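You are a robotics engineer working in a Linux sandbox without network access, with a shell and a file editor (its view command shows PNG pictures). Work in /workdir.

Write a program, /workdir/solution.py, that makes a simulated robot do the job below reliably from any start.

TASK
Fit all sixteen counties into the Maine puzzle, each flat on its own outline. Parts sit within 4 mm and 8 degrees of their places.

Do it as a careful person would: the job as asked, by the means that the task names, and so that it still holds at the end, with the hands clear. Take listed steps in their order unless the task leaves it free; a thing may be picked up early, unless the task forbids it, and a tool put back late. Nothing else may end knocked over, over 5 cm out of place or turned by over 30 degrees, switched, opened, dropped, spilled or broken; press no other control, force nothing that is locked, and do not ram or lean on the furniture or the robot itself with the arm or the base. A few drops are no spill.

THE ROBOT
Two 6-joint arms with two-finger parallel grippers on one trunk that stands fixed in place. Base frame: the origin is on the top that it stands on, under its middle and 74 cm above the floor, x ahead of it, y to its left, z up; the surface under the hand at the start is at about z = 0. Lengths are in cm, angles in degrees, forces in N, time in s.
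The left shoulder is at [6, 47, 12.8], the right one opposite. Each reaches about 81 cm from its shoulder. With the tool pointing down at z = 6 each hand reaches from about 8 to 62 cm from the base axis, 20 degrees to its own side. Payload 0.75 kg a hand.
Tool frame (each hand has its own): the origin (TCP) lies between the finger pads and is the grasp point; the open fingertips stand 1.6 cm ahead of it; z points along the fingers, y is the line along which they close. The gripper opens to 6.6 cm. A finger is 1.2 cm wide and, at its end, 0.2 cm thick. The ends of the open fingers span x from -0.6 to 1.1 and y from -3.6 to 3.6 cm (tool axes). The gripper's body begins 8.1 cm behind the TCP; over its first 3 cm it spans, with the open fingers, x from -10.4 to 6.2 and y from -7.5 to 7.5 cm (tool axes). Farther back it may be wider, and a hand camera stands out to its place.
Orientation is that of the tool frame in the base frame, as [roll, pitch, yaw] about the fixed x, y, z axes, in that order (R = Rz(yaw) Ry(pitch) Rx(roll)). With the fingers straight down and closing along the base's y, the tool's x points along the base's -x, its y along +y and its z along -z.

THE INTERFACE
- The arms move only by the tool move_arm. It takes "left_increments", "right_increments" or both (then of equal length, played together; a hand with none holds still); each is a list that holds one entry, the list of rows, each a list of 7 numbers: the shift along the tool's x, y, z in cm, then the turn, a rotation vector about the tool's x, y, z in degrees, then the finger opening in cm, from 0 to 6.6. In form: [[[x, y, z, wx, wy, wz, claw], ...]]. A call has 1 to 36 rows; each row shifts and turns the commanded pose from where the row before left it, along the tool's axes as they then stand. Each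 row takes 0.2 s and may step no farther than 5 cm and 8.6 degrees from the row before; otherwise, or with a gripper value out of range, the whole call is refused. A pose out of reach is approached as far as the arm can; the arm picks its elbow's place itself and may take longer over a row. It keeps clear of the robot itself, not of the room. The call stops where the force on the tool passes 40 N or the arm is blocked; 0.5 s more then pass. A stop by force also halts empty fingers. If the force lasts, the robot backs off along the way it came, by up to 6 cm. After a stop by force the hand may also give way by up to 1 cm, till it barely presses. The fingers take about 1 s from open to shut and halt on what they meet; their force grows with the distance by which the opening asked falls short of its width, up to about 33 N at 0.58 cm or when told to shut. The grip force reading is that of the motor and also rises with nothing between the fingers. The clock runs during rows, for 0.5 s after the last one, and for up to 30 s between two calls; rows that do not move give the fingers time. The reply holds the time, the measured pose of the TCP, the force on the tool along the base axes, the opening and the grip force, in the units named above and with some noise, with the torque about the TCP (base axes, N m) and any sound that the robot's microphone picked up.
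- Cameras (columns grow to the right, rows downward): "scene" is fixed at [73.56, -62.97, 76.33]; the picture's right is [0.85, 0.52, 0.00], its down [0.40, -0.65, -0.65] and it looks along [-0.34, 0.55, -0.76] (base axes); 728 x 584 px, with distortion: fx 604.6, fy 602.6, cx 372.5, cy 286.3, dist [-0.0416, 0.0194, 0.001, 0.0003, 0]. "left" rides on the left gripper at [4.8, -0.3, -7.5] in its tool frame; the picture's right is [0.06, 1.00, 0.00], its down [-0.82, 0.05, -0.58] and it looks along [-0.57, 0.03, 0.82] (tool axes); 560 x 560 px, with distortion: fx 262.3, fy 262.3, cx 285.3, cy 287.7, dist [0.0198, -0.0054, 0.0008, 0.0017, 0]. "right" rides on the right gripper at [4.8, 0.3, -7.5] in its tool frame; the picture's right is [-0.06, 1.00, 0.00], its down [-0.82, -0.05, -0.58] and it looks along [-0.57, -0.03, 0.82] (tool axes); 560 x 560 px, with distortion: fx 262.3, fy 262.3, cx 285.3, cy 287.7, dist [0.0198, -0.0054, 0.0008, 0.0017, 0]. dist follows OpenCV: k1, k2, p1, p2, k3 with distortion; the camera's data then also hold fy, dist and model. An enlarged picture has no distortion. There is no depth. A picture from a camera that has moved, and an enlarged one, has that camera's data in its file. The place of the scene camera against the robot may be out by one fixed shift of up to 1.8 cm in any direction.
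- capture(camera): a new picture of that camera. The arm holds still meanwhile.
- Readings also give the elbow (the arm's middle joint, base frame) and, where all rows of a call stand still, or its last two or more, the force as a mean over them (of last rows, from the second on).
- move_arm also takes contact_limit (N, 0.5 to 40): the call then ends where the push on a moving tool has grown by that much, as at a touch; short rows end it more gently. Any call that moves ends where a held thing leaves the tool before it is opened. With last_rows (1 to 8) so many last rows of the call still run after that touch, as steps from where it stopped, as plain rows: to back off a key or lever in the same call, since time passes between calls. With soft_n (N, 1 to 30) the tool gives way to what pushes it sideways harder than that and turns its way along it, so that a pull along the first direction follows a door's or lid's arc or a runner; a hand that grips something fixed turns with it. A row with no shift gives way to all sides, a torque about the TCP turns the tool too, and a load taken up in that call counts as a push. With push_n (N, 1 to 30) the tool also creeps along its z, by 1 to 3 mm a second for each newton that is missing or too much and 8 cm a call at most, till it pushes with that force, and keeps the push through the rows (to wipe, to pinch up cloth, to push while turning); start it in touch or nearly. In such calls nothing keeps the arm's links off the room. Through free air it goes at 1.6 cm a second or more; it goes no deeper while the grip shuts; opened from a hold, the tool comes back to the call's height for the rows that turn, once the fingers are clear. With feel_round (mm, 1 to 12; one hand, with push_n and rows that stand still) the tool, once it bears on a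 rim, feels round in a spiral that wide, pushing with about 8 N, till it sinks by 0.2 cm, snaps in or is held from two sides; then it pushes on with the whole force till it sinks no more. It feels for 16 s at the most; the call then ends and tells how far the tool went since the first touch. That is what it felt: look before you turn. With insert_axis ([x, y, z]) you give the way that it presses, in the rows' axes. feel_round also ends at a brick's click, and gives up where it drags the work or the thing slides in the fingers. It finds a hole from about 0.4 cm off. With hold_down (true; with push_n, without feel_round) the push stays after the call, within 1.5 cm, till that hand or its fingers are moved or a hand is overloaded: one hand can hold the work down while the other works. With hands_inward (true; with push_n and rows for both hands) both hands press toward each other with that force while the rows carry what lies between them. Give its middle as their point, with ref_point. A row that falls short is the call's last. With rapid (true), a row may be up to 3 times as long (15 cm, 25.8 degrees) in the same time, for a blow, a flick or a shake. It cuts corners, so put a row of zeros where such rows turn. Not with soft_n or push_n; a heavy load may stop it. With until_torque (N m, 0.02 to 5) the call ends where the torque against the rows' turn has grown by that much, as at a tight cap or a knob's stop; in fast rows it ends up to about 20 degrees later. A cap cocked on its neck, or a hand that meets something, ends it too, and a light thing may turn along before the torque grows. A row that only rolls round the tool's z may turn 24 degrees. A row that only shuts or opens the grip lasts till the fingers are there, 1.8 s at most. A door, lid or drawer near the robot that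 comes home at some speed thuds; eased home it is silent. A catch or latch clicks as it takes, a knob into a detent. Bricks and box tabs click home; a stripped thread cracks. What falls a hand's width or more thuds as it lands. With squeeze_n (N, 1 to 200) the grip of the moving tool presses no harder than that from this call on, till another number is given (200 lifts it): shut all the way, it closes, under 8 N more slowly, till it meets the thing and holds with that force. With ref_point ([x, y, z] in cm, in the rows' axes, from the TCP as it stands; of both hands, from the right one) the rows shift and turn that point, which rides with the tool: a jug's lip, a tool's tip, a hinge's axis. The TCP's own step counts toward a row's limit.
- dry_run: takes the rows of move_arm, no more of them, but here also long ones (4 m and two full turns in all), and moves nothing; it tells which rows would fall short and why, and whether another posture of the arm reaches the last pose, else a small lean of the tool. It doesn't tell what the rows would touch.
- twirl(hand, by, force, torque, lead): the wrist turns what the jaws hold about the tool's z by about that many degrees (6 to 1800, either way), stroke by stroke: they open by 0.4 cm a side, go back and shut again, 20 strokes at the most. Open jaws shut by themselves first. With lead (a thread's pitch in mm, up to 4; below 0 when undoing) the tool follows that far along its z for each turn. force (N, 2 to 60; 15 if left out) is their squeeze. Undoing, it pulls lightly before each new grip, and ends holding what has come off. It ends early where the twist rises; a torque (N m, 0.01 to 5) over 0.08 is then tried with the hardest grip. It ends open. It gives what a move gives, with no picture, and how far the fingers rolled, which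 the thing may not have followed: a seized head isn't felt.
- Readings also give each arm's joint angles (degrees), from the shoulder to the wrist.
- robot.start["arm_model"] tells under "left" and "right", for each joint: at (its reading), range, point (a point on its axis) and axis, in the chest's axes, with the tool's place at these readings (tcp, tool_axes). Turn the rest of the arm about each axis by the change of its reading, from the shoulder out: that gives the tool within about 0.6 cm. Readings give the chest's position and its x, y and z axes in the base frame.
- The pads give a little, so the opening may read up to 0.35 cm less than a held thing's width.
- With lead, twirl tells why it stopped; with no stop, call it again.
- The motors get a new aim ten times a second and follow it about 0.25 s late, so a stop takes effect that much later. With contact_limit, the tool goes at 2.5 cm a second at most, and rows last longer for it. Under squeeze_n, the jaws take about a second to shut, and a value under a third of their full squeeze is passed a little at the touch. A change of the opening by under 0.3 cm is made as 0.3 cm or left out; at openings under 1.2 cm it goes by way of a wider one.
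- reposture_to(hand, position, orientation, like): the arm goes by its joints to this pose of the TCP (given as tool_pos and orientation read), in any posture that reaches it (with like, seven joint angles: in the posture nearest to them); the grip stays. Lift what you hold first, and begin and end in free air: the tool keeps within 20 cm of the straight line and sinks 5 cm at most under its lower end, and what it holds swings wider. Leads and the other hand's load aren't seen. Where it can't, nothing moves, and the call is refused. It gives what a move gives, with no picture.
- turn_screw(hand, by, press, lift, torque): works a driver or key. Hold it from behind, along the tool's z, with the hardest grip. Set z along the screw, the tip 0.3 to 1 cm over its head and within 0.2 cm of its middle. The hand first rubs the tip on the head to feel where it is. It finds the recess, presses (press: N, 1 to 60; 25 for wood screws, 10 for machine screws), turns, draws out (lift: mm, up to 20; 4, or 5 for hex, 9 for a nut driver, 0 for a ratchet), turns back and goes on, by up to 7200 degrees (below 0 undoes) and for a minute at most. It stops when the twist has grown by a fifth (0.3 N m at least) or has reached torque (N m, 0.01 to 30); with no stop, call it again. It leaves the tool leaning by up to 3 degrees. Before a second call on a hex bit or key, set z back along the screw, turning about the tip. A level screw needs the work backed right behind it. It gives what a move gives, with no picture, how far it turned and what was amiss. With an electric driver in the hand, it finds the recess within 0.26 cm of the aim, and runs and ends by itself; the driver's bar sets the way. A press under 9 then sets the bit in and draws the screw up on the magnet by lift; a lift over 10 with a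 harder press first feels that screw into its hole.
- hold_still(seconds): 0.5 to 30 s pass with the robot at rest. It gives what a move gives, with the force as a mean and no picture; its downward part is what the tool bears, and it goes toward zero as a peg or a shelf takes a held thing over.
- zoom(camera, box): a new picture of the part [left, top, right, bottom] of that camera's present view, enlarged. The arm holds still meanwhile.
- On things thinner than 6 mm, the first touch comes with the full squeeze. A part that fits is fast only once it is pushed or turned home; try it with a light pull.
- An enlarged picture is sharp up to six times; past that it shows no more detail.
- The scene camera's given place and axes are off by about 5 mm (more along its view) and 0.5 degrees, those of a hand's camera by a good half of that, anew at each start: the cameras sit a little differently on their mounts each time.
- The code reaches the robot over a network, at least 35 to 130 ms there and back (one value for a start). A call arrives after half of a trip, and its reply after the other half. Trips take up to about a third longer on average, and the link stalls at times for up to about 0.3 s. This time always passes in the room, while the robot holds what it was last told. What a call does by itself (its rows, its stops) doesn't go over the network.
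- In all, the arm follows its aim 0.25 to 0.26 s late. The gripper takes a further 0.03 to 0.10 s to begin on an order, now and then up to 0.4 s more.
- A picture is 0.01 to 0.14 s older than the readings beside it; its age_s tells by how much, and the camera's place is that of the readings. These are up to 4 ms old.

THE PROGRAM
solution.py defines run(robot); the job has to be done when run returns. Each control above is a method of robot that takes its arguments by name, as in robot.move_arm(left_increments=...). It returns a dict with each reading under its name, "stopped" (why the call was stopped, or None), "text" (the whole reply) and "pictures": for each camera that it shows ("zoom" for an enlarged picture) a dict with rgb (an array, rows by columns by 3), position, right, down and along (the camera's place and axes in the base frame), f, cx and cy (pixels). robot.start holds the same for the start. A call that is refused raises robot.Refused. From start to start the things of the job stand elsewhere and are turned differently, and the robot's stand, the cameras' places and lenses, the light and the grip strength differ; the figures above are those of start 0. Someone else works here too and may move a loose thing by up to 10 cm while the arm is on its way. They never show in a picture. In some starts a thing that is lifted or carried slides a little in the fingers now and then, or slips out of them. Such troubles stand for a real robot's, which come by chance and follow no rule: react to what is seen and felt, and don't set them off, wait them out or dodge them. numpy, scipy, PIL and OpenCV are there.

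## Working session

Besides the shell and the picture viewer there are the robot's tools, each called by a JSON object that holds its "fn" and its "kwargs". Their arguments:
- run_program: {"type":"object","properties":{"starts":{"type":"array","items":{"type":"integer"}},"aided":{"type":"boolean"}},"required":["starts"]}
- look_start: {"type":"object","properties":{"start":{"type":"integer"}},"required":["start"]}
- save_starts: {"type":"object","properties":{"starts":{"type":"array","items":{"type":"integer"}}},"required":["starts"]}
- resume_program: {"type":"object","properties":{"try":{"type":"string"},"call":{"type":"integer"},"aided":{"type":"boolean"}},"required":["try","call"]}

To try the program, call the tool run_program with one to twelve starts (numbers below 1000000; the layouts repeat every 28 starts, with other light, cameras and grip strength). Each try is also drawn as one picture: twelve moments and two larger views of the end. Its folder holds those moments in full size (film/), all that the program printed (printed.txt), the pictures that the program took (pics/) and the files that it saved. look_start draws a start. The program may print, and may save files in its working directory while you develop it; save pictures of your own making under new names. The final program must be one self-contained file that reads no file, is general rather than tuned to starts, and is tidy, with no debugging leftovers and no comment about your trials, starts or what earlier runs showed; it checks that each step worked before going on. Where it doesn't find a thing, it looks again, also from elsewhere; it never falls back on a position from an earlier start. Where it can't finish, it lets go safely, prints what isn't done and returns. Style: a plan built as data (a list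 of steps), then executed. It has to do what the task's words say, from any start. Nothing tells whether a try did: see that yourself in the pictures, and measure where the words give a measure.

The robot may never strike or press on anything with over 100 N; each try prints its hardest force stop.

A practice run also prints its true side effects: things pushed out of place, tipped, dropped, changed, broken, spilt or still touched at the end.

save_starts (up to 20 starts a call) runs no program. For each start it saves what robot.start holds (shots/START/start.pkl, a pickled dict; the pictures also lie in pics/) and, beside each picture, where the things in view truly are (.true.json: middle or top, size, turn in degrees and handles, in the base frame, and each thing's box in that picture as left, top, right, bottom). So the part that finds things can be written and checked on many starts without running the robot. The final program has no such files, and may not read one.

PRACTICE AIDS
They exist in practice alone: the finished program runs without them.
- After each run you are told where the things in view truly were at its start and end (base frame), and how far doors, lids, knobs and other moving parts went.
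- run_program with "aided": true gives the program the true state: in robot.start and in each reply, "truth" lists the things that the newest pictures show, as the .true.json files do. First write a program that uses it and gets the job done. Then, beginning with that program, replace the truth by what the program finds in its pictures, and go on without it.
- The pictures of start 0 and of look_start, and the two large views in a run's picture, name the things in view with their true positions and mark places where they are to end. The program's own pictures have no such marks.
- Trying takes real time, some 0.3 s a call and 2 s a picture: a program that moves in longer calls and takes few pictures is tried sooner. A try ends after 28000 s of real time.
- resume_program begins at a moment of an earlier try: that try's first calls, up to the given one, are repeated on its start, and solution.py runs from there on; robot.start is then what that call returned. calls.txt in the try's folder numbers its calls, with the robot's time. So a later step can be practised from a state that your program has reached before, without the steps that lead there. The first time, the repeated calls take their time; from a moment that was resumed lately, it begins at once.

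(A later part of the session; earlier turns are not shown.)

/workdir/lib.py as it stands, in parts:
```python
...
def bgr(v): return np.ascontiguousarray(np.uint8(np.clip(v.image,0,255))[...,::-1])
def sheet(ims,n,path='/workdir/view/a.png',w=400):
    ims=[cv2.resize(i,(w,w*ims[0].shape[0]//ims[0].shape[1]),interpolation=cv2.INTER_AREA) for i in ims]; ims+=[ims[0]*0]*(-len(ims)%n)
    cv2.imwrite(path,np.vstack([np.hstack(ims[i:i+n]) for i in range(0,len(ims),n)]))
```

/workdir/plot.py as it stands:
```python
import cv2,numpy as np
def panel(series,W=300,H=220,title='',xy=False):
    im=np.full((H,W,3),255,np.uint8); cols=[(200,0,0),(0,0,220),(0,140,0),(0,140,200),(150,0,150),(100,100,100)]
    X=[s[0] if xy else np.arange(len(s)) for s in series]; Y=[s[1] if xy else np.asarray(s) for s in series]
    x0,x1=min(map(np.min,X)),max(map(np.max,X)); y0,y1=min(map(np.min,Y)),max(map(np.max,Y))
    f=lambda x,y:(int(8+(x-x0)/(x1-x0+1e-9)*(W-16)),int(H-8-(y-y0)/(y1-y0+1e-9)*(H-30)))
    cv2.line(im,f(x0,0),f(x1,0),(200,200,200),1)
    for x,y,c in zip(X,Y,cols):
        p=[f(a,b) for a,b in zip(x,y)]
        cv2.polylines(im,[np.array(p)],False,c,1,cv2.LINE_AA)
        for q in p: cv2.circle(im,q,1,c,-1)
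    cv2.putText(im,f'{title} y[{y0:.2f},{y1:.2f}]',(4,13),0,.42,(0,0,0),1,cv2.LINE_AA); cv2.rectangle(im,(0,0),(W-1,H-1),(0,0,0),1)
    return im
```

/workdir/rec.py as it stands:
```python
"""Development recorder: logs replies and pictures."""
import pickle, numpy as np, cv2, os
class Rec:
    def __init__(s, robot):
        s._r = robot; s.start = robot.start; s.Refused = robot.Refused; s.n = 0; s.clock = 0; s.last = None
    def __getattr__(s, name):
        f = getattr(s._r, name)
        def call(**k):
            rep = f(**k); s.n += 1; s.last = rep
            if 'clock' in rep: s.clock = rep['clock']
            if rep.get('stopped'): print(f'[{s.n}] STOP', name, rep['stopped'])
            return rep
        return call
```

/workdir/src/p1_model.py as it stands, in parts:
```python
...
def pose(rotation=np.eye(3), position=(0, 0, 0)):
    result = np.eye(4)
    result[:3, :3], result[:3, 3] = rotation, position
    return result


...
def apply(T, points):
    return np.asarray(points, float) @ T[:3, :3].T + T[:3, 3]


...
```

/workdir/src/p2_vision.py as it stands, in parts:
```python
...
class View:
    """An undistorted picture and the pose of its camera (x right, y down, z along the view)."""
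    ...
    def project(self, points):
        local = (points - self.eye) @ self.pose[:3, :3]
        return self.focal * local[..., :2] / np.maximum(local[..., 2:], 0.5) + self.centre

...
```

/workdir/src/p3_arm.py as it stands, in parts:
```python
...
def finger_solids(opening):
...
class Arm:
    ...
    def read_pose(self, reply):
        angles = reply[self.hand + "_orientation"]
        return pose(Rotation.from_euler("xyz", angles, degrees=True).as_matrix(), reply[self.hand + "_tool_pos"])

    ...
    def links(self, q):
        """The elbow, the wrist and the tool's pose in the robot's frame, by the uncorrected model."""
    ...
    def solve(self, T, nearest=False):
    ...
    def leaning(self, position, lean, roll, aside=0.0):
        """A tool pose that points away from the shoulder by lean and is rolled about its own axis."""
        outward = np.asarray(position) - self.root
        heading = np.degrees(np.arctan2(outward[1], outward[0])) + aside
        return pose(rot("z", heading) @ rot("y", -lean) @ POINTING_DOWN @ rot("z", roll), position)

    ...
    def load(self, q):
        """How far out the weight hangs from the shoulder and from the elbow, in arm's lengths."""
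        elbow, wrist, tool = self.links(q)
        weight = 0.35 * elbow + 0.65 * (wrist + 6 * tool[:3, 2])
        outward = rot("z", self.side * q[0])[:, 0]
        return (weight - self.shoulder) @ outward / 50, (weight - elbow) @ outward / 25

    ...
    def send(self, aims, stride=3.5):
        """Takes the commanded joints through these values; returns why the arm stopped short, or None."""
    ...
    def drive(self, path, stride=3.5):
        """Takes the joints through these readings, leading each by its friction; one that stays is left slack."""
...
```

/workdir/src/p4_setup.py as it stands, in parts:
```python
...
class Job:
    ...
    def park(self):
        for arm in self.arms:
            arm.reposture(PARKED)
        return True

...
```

View /workdir/runs/015_start26/film.png

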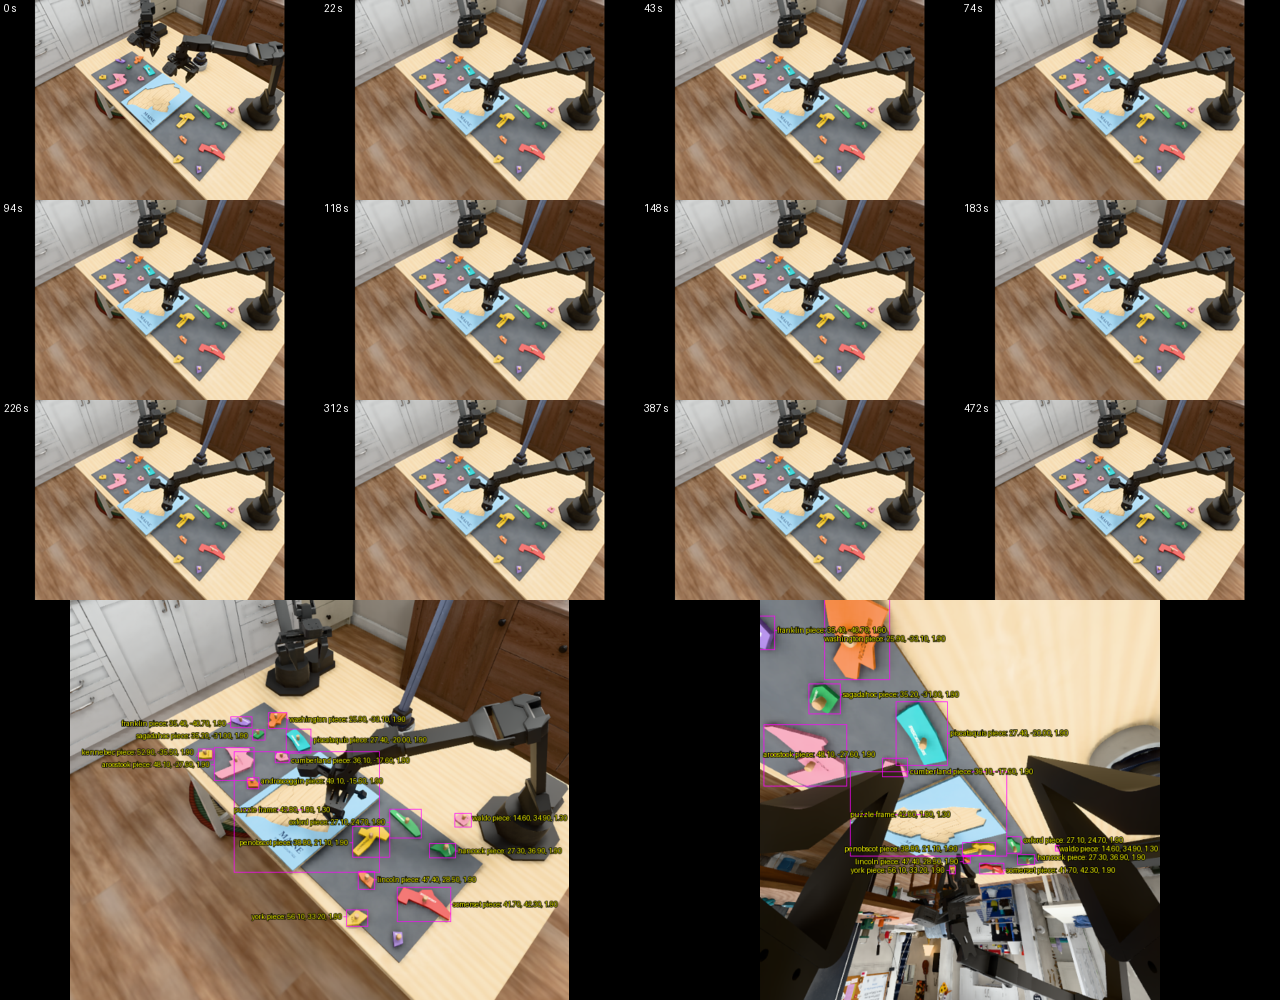

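```bash
cd /workdir && cat > t8.py <<'EOF'
import pickle,numpy as np,cv2
from plot import panel
np.set_printoptions(suppress=True,precision=2,linewidth=200)
q0,log=pickle.load(open('runs/015_start26/log.pkl','rb'))
print(q0, 'min z',min(l[2][2,3] for L in log.values() for l in L))
for n,L in log.items():
    q=np.array([l[1] for l in L]); p=np.array([l[2][:3,3] for l in L])*10
    print(f'{n:10s} step sd',np.diff(q,axis=0).std(0),'range',np.ptp(q,axis=0),'pos step',np.diff(p,axis=0).std(0))
L=sum(log.values(),[]); c=np.array([l[0] for l in L]); q=np.array([l[1] for l in L])
cv2.imwrite('view/a.png',np.vstack([panel([c[:,j],q[:,j]],1800,180,f'j{j}') for j in range(6)]))
EOF
python t8.py; head -8 runs/015_start26/calls.txt | cut -c1-250
```

```text
[ 44.19  24.16  81.99  -0.    62.95 -20.  ] min z 7.51
zero       step sd [0.   0.   0.03 0.   0.   0.  ] range [0.  0.  0.1 0.  0.  0. ] pos step [0.   0.03 0.03]
j5 0.02    step sd [0. 0. 0. 0. 0. 0.] range [0. 0. 0. 0. 0. 0.] pos step [0.02 0.02 0.  ]
j5 0.3     step sd [0.   0.   0.   0.   0.02 0.  ] range [0.  0.  0.  0.  0.1 0. ] pos step [0.06 0.02 0.02]
j0 0.003   step sd [0. 0. 0. 0. 0. 0.] range [0. 0. 0. 0. 0. 0.] pos step [0.   0.   0.02]
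j0 0.02    step sd [0.   0.   0.03 0.   0.02 0.02] range [0.  0.  0.1 0.  0.1 0.1] pos step [0.04 0.07 0.04]
j0 0.1     step sd [0.   0.   0.04 0.   0.   0.  ] range [0.  0.  0.1 0.  0.  0. ] pos step [0.06 0.1  0.04]
j1 0.003   step sd [0. 0. 0. 0. 0. 0.] range [0. 0. 0. 0. 0. 0.] pos step [0. 0. 0.]
j1 0.02    step sd [0.   0.   0.03 0.   0.03 0.  ] range [0.  0.  0.1 0.  0.1 0. ] pos step [0.06 0.05 0.03]
j1 0.1     step sd [0.   0.   0.   0.   0.04 0.02] range [0.  0.  0.  0.  0.1 0.1] pos step [0.08 0.05 0.05]
j1 0.5     step sd [0.   0.04 0.08 0.   0.21 0.  ] range [0.  0.2 0.1 0.  0.6 0. ] pos step [0.45 0.44 0.28]
j4 0.01    step sd [0. 0. 0. 0. 0. 0.] range [0. 0. 0. 0. 0. 0.] pos step [0.03 0.04 0.04]
j4 0.05    step sd [0.   0.   0.04 0.   0.07 0.  ] range [0.  0.  0.1 0.  0.5 0. ] pos step [0.22 0.2  0.05]
j0 .02x8   step sd [0.   0.   0.06 0.   0.02 0.  ] range [0.  0.  0.1 0.  0.1 0. ] pos step [0.04 0.06 0.05]
j4 ramp    step sd [0.03 0.   0.04 0.   0.18 0.  ] range [0.1 0.  0.2 0.  1.  0. ] pos step [0.41 0.43 0.1 ]
j3 ramp    step sd [0.02 0.   0.03 0.11 0.04 0.  ] range [0.1 0.  0.2 0.8 0.3 0. ] pos step [0.28 0.28 0.21]
j2 ramp    step sd [0.03 0.   0.16 0.06 0.16 0.  ] range [0.1 0.  2.3 0.4 1.  0. ] pos step [0.45 0.56 0.83]
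1 1.8 s reposture_to
2 3.7 s reposture_to
3 6.8 s move_arm
4 7.8 s move_arm
5 8.8 s move_arm
6 9.8 s move_arm
7 10.9 s move_arm
8 11.9 s move_arm
```

View /workdir/view/a.png

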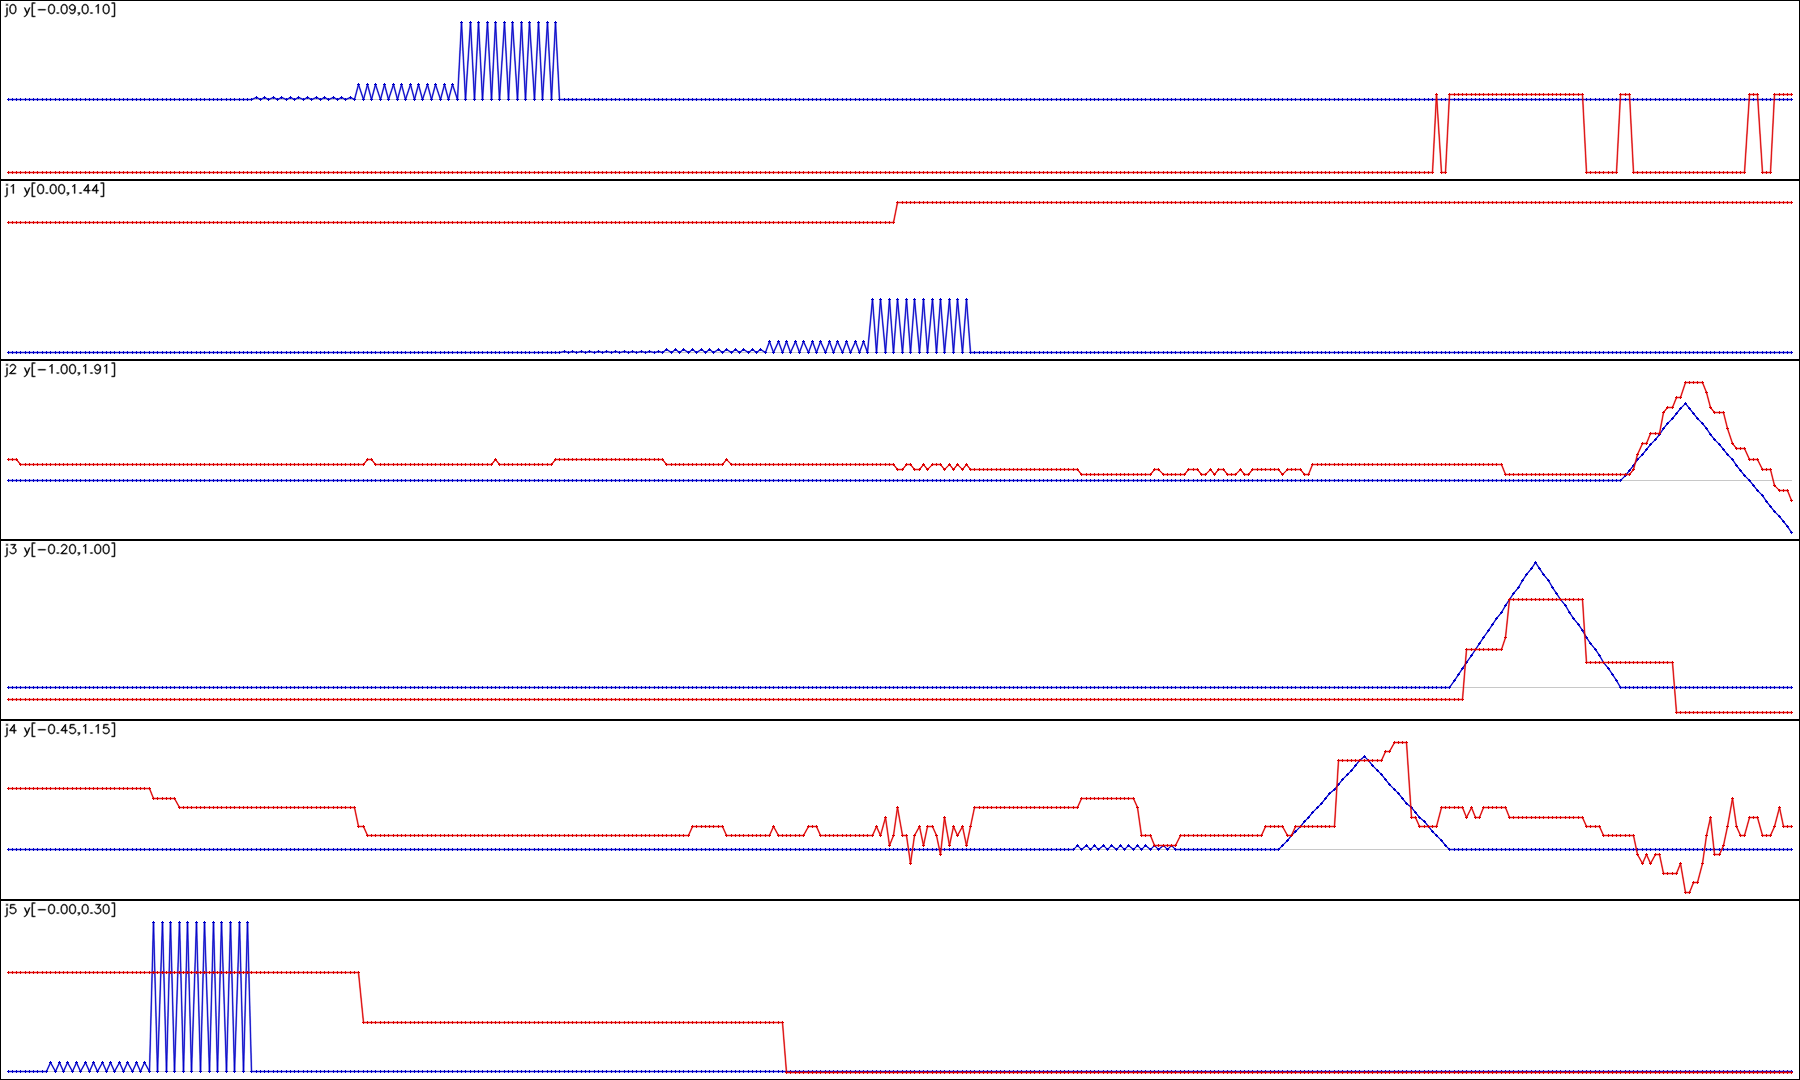

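```bash
cd /workdir && cat > t9.py <<'EOF'
from lib import *
LOG,PICS=pickle.load(open('runs/014_start26/log.pkl','rb'))
def V(d):
    v=View.__new__(View); v.__dict__.update(d); v.image=np.float32(v.image); return v
ims=[]
for sv,sv2,hv,tool,w in [PICS[i] for i in (0,2,3,5)]:
    for d,sol in ((sv,finger_solids(w)+BODY_SOLIDS),(sv2,finger_solids(w)),(hv,finger_solids(w))):
        v=V(d); im=np.uint8(255*(bgr(v)/255)**.6)
        for s in sol:
            P=apply(tool,s); P=P[(P-v.eye)@v.pose[:3,2]>.5]
            cv2.polylines(im,[cv2.convexHull(np.int32(16*v.project(P)))],True,(0,255,0),1,cv2.LINE_AA,4)
        if d is hv: im=cv2.resize(im[180:404,140:420],(728,582),interpolation=cv2.INTER_CUBIC)
        ims.append(cv2.resize(im,(728,582)))
sheet(ims,3,w=600)
EOF
python t9.py
```

```text
(no output)
```

View /workdir/view/a.png

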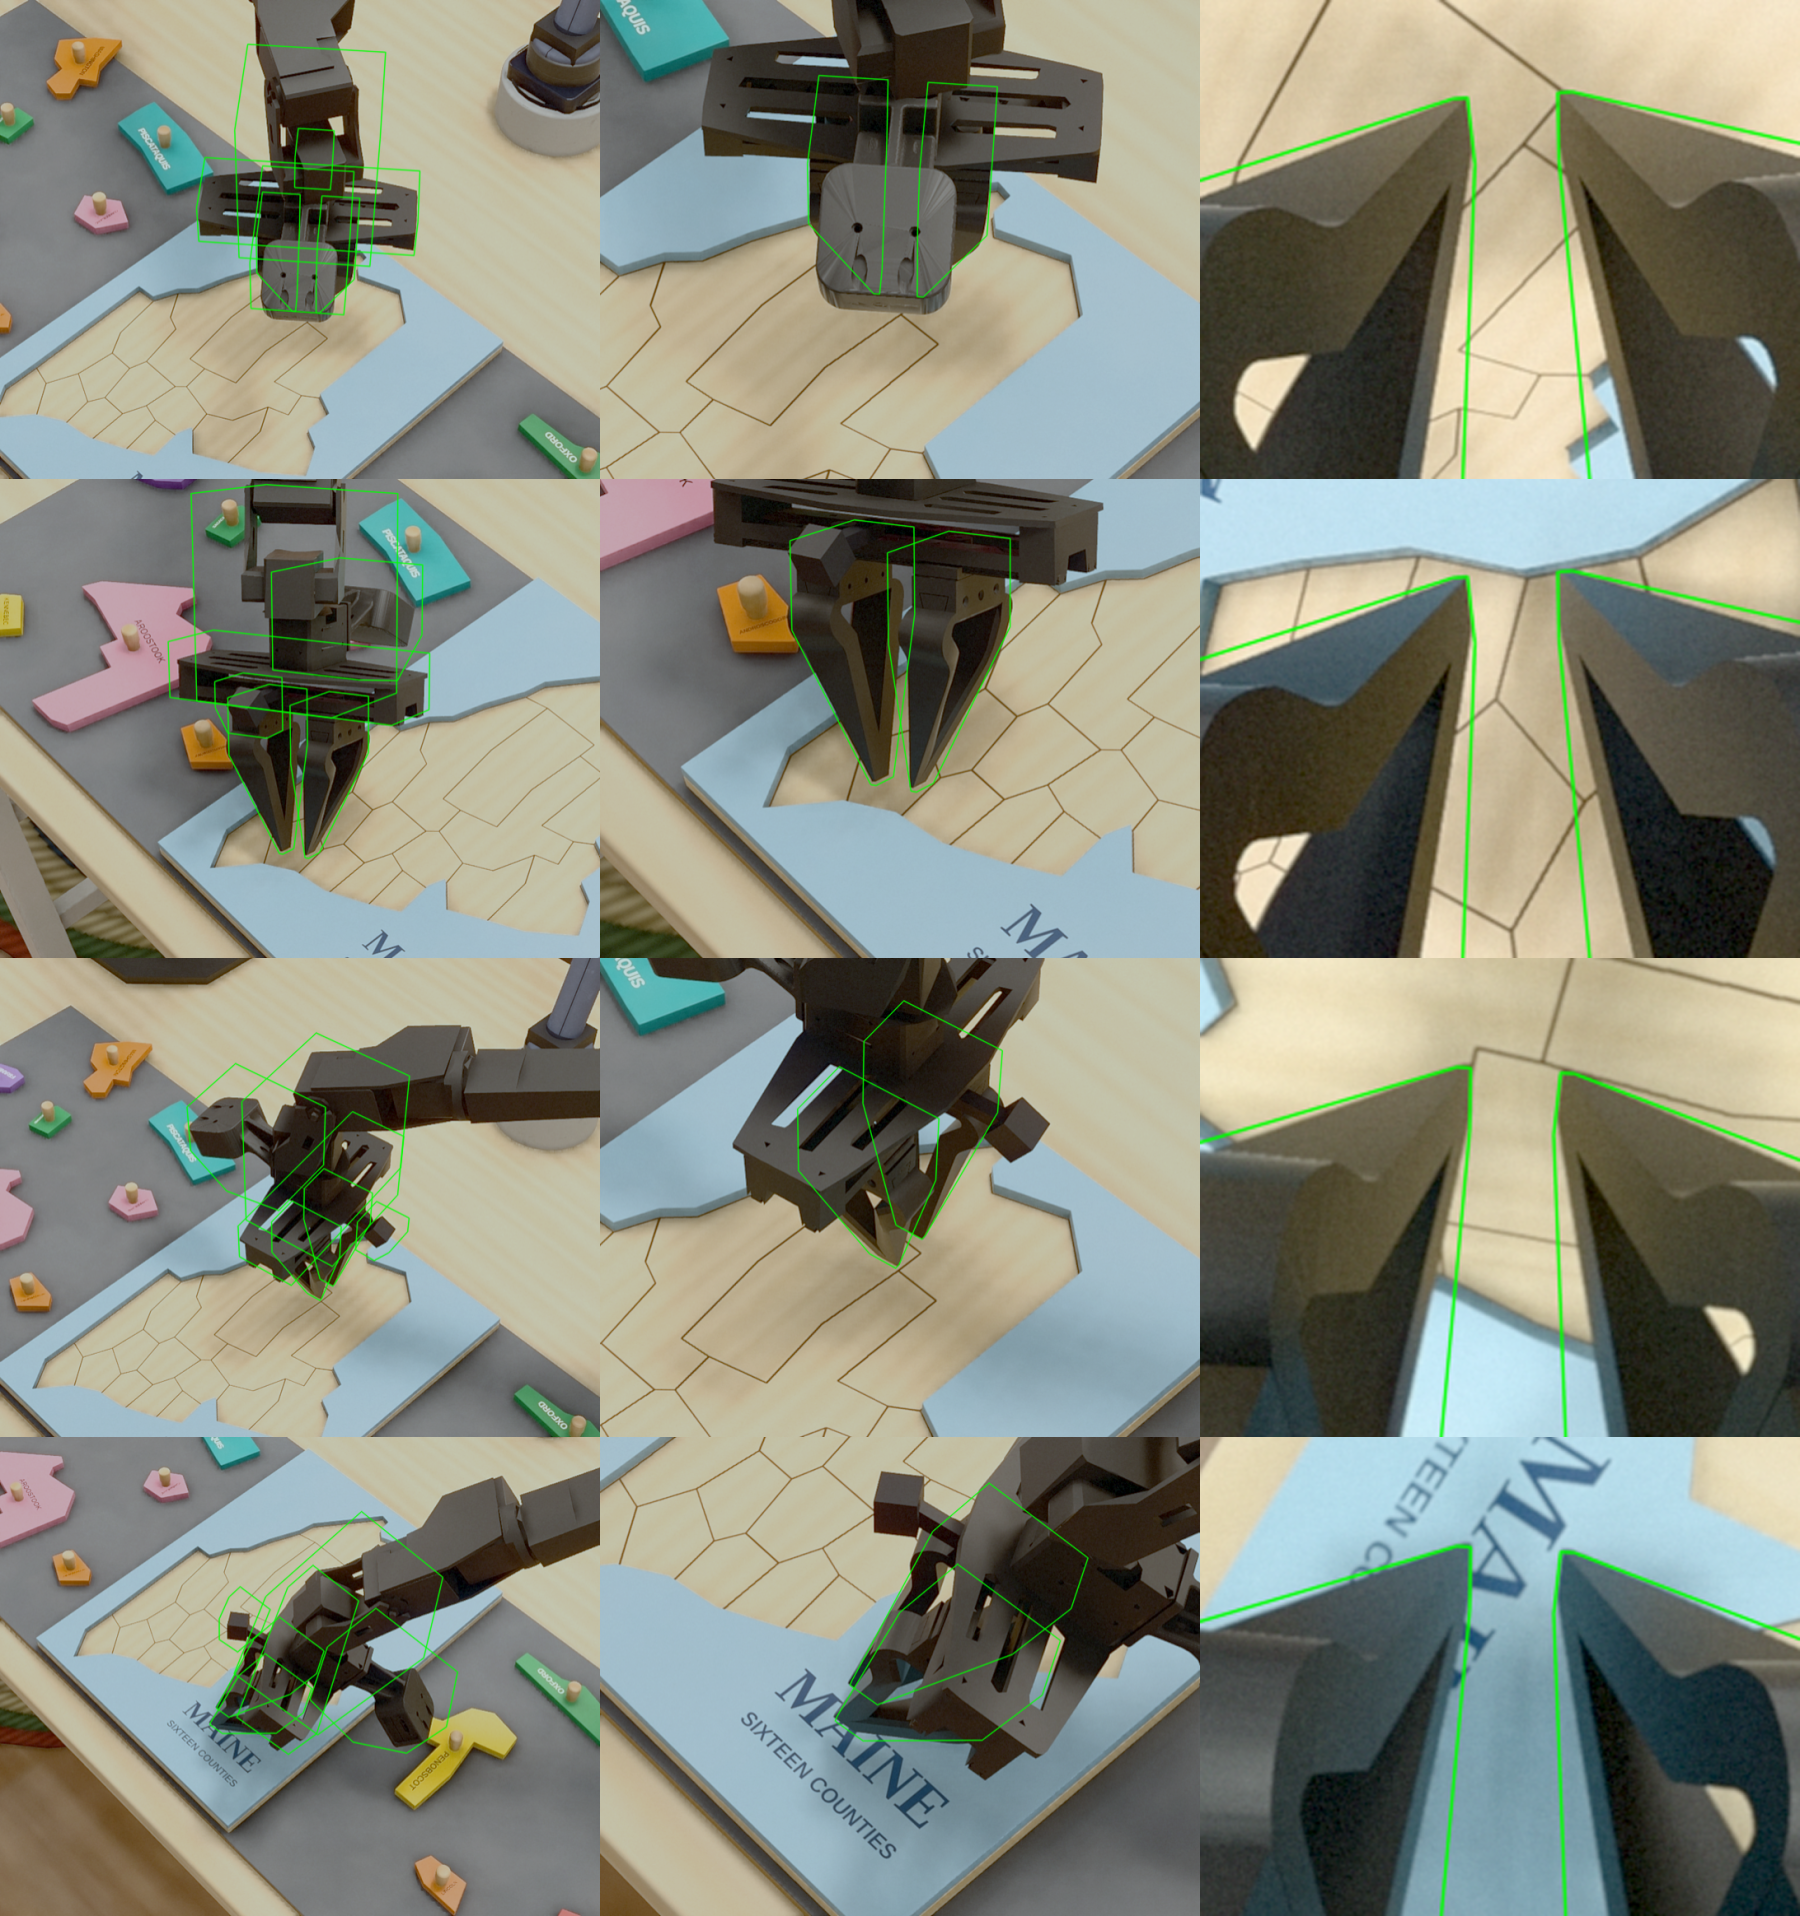

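```bash
cd /workdir && cat > solution.py <<'EOF'
import sys; sys.path.insert(0,'/workdir')
from lib import *
from rec import Rec
def run(robot):
    r=Rec(robot); job=Job(r); LOG=[]; rng=np.random.default_rng(1)
    job.park()
    for a,(p,lean,roll) in ((job.arms[1],((40,12,14),10,20)),(job.arms[0],((58,-3,14),35,160))):
        h=a.hand; q0=a.solve(a.leaning(p,lean,roll)); a.drive([q0]); q0=q0+a.sag(q0)
        for mode in ('all','one','slow'):
            for k in range(70):
                d=rng.uniform(-1,1,6)*[.8,1.6,1.0,.8,.8,.9]
                if mode!='all': d=np.where(np.arange(6)==(k%5),d,np.clip(q-q0,-1,1)*.5+.5*(a.aim-q0) if 0 else a.aim-q0)
                path=np.linspace(a.aim,q0+d,7 if mode=='slow' else 2)[1:]
                a.send(list(path)); rep=r.last; q=np.delete(rep[h+'_joint angles'],2)
                LOG.append((h,mode,a.aim-q0,q-q0,a.joints-q0,a.read_pose(rep),q0))
        a.drive([PARKED])
    pickle.dump(LOG,open('log.pkl','wb'))
EOF
```

```text
(no output)
```

{"fn": "run_program", "kwargs": {"starts": [12]}}

```text
start 12: the program ran to its end; ended at 584 s after 426 calls; force stops 0; side effects: none; picture: runs/016_start12/film.png
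truly, at the start (base frame, cm): puzzle frame middle [34.5, 2.0, 1.3], turned 90.0 degrees; aroostook piece middle [42.8, -27.0, 1.9], turned 76.0 degrees; somerset piece middle [38.4, 39.3, 1.9], turned 62.0 degrees; piscataquis piece middle [29.2, -21.6, 1.9], turned 21.0 degrees; penobscot piece middle [35.7, 23.5, 1.9], turned 157.0 degrees; washington piece middle [14.3, -20.8, 1.6], turned -141.0 degrees; oxford piece middle [17.4, 27.1, 1.9], turned -111.0 degrees; franklin piece middle [30.1, -35.8, 1.9], turned 15.0 degrees; hancock piece middle [23.4, 39.2, 1.9], turned 147.0 degrees; kennebec piece middle [50.1, -38.8, 1.9], turned -95.0 degrees; waldo piece middle [25.9, 19.8, 1.9], turned -14.0 degrees; cumberland piece middle [39.5, -15.3, 1.9], turned -106.0 degrees; york piece middle [49.7, 30.3, 1.9], turned -145.0 degrees; androscoggin piece middle [36.0, -38.0, 1.9], turned -167.0 degrees; lincoln piece middle [46.5, 24.1, 1.9], turned 83.0 degrees; sagadahoc piece middle [23.7, -38.2, 1.9], turned -171.0 degrees
truly, at the end (base frame, cm): puzzle frame middle [34.5, 2.0, 1.3], turned 90.0 degrees; aroostook piece middle [42.8, -27.0, 1.9], turned 76.0 degrees; somerset piece middle [38.4, 39.3, 1.9], turned 62.0 degrees; piscataquis piece middle [29.2, -21.6, 1.9], turned 21.0 degrees; penobscot piece middle [35.7, 23.5, 1.9], turned 157.0 degrees; washington piece middle [14.3, -20.8, 1.6], turned -141.0 degrees; oxford piece middle [17.4, 27.1, 1.9], turned -111.0 degrees; franklin piece middle [30.1, -35.8, 1.9], turned 15.0 degrees; hancock piece middle [23.4, 39.2, 1.9], turned 147.0 degrees; kennebec piece middle [50.1, -38.8, 1.9], turned -95.0 degrees; waldo piece middle [25.9, 19.8, 1.9], turned -14.0 degrees; cumberland piece middle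 [39.5, -15.3, 1.9], turned -106.0 degrees; york piece middle [49.7, 30.3, 1.9], turned -145.0 degrees; androscoggin piece middle [36.0, -38.0, 1.9], turned -167.0 degrees; lincoln piece middle [46.5, 24.1, 1.9], turned 83.0 degrees; sagadahoc piece middle [23.7, -38.2, 1.9], turned -171.0 degrees
```

```bash
cd /workdir && cat > t8.py <<'EOF'
import pickle,numpy as np,cv2
np.set_printoptions(suppress=True,precision=2,linewidth=200)
LOG=pickle.load(open('runs/016_start12/log.pkl','rb'))
rows=[]
for h in ('left','right'):
    L=[l for l in LOG if l[0]==h]; a=np.array([l[2] for l in L]); q=np.array([l[3] for l in L]); mode=[l[1] for l in L]
    ims=[]
    for j in range(6):
        im=np.full((480,320,3),255,np.uint8); S=70 if j==1 else 100
        f=lambda x,y:(int(160+x*S*(.75 if j==1 else 1)),int(240-y*S*1.5))
        for t in np.arange(-2,2.1,.5): cv2.line(im,f(t,-3),f(t,3),(230,230,230) if t else (150,150,150)); cv2.line(im,f(-4,t),f(4,t),(230,230,230) if t else (150,150,150))
        for k in range(1,len(L)):
            col=dict(all=(200,0,0),one=(0,0,220),slow=(0,160,0))[mode[k]]
            moved=abs(a[k,j]-a[k-1,j])>1e-6
            cv2.circle(im,f(a[k,j]-q[k-1,j]+np.random.normal()*.01,q[k,j]-q[k-1,j]+np.random.normal()*.01),3 if moved else 1,col,1 if moved else -1,cv2.LINE_AA)
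        cv2.putText(im,f'{h} j{j} move vs lead',(4,14),0,.45,(0,0,0)); cv2.rectangle(im,(0,0),(319,479),(0,0,0)); ims.append(im)
    rows.append(np.hstack(ims))
cv2.imwrite('view/a.png',np.vstack(rows))
EOF
python t8.py
```

```text
(no output)
```

View /workdir/view/a.png

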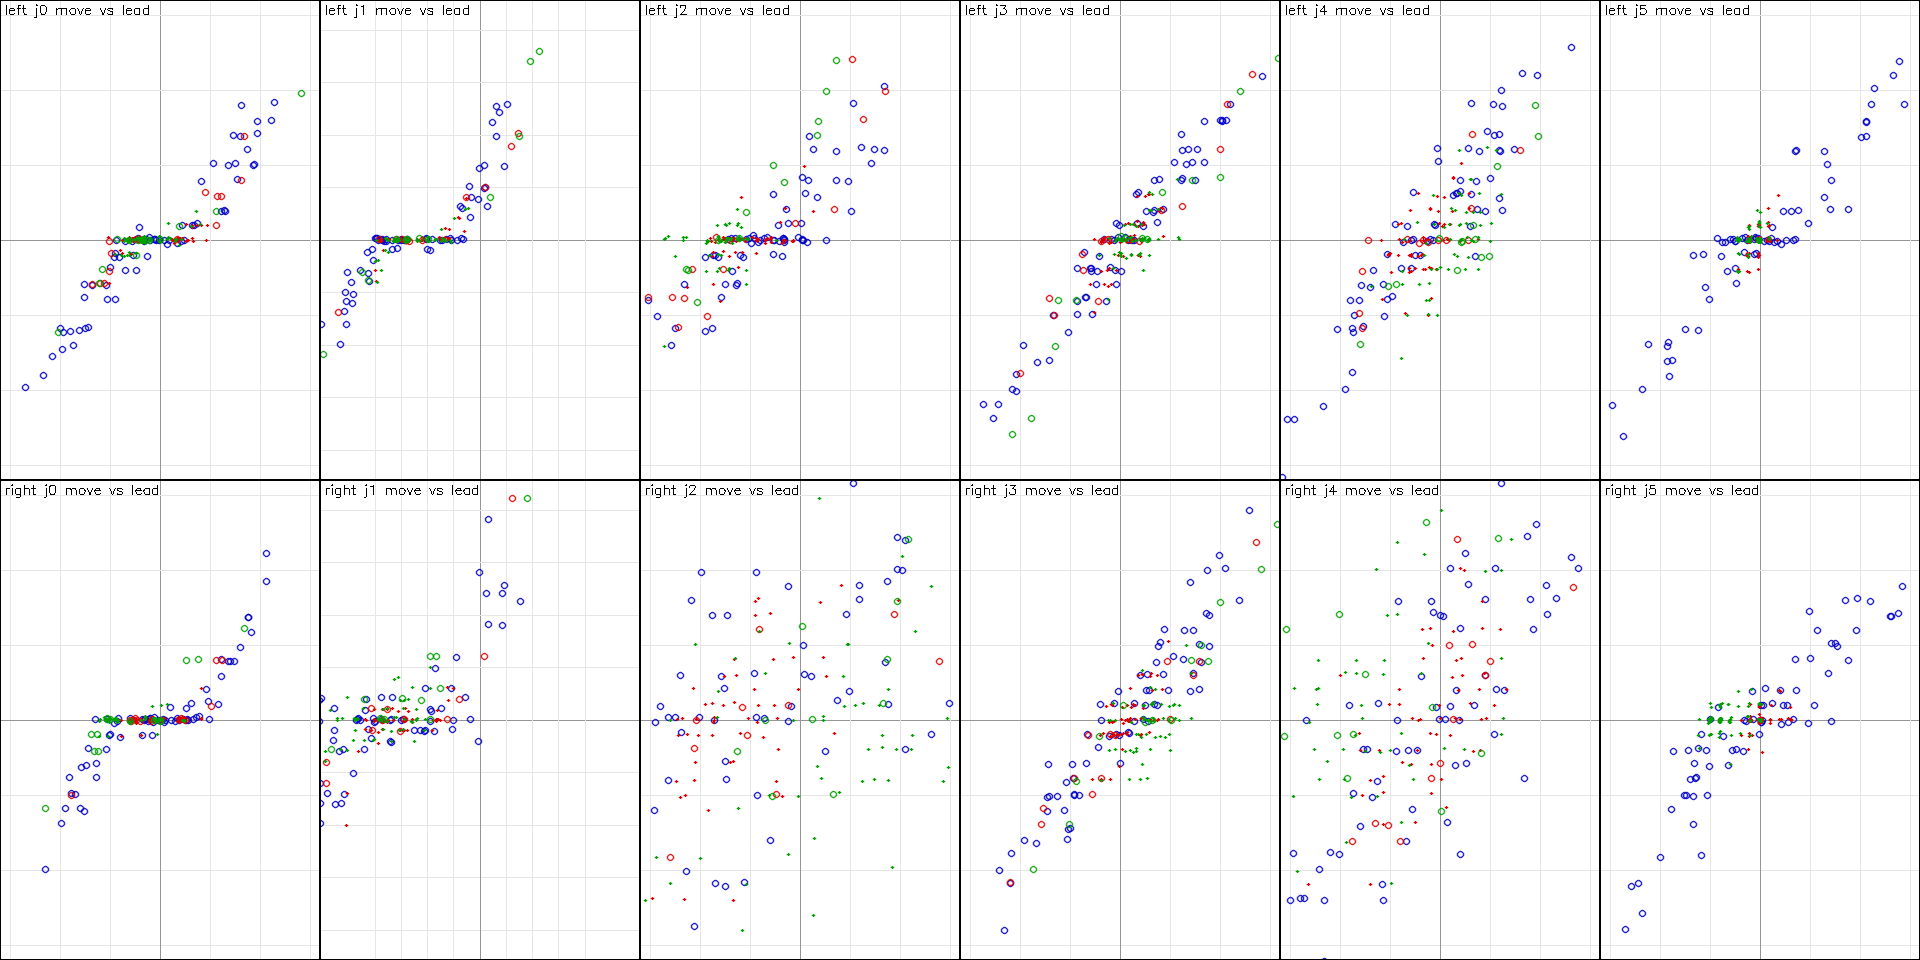

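```bash
cd /workdir && cat > t8.py <<'EOF'
from lib import *
from plot import panel
np.set_printoptions(suppress=True,precision=2,linewidth=200)
LOG=pickle.load(open('runs/016_start12/log.pkl','rb'))
class R: start=pickle.load(open('shots/12/start.pkl','rb'))
rows=[]
for h in ('left','right'):
    A=Arm(R,h); L=[l for l in LOG if l[0]==h]; q0=L[0][6]; print(h,q0)
    a=np.array([l[2] for l in L])+q0; q=np.array([l[3] for l in L])+q0
    def feat(x):
        e,w,T=A.links(x); return np.r_[np.linalg.norm(w-A.shoulder)*10,x[1]+x[2]+x[4],x[3],x[5]]
    fa=np.array([feat(x) for x in a]); fq=np.array([feat(x) for x in q]); e=fq-fa
    P=np.array([A.links(x)[2][:3,3] for x in a]); step=np.linalg.norm(np.diff(P,axis=0),axis=1)*10
    print('sd',e.std(0),'corr with last step',[round(np.corrcoef(e[1:,k],np.diff(fa[:,k]))[0,1],2) for k in range(4)])
    de=np.diff(e,axis=0)
    for nm,sl in (('one',slice(70,139)),('slow',slice(140,209))):
        idx=np.arange(209)[sl]
        for j in range(5):
            i=idx[(idx+1-70)%5==j]; print(nm,j,'step mm',step[i].mean().round(1),'d err sd',np.sqrt((de[i]**2).mean(0)))
    rows+=[panel([e[:,k]],1800,200,f'{h} {["wrist dist mm","pitch"][k]}') for k in range(2)]
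cv2.imwrite('view/a.png',np.vstack(rows))
EOF
python t8.py
```

```text
left [ 45.83  19.35  80.16  -0.    69.82 -20.  ]
sd [0.96 0.54 0.17 0.17] corr with last step [np.float64(-0.46), np.float64(-0.63), np.float64(-0.45), np.float64(-0.58)]
one 0 step mm 5.5 d err sd [0.2  0.22 0.23 0.07]
one 1 step mm 8.8 d err sd [0.27 0.66 0.11 0.1 ]
one 2 step mm 5.1 d err sd [1.28 0.42 0.13 0.07]
one 3 step mm 1.9 d err sd [0.35 0.16 0.25 0.06]
one 4 step mm 1.2 d err sd [0.42 0.15 0.13 0.08]
slow 0 step mm 2.9 d err sd [0.2  0.18 0.06 0.09]
slow 1 step mm 12.3 d err sd [0.66 0.92 0.19 0.08]
slow 2 step mm 5.4 d err sd [0.97 0.47 0.1  0.09]
slow 3 step mm 2.2 d err sd [0.18 0.25 0.24 0.05]
slow 4 step mm 1.6 d err sd [0.25 0.28 0.11 0.03]
right [ 40.24  49.19  34.63   0.    60.34 160.  ]
sd [0.96 0.64 0.22 0.26] corr with last step [np.float64(-0.12), np.float64(-0.58), np.float64(-0.31), np.float64(-0.49)]
one 0 step mm 5.5 d err sd [0.53 0.19 0.2  0.08]
one 1 step mm 14.5 d err sd [0.62 1.02 0.19 0.08]
one 2 step mm 5.2 d err sd [0.61 0.56 0.13 0.03]
one 3 step mm 1.8 d err sd [0.53 0.33 0.27 0.04]
one 4 step mm 1.9 d err sd [0.44 0.29 0.16 0.07]
slow 0 step mm 6.6 d err sd [0.58 0.25 0.17 0.11]
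slow 1 step mm 14.8 d err sd [0.62 1.02 0.23 0.06]
slow 2 step mm 4.8 d err sd [0.69 0.48 0.19 0.07]
slow 3 step mm 1.6 d err sd [0.71 0.3  0.2  0.09]
slow 4 step mm 2.1 d err sd [0.76 0.39 0.1  0.06]
```

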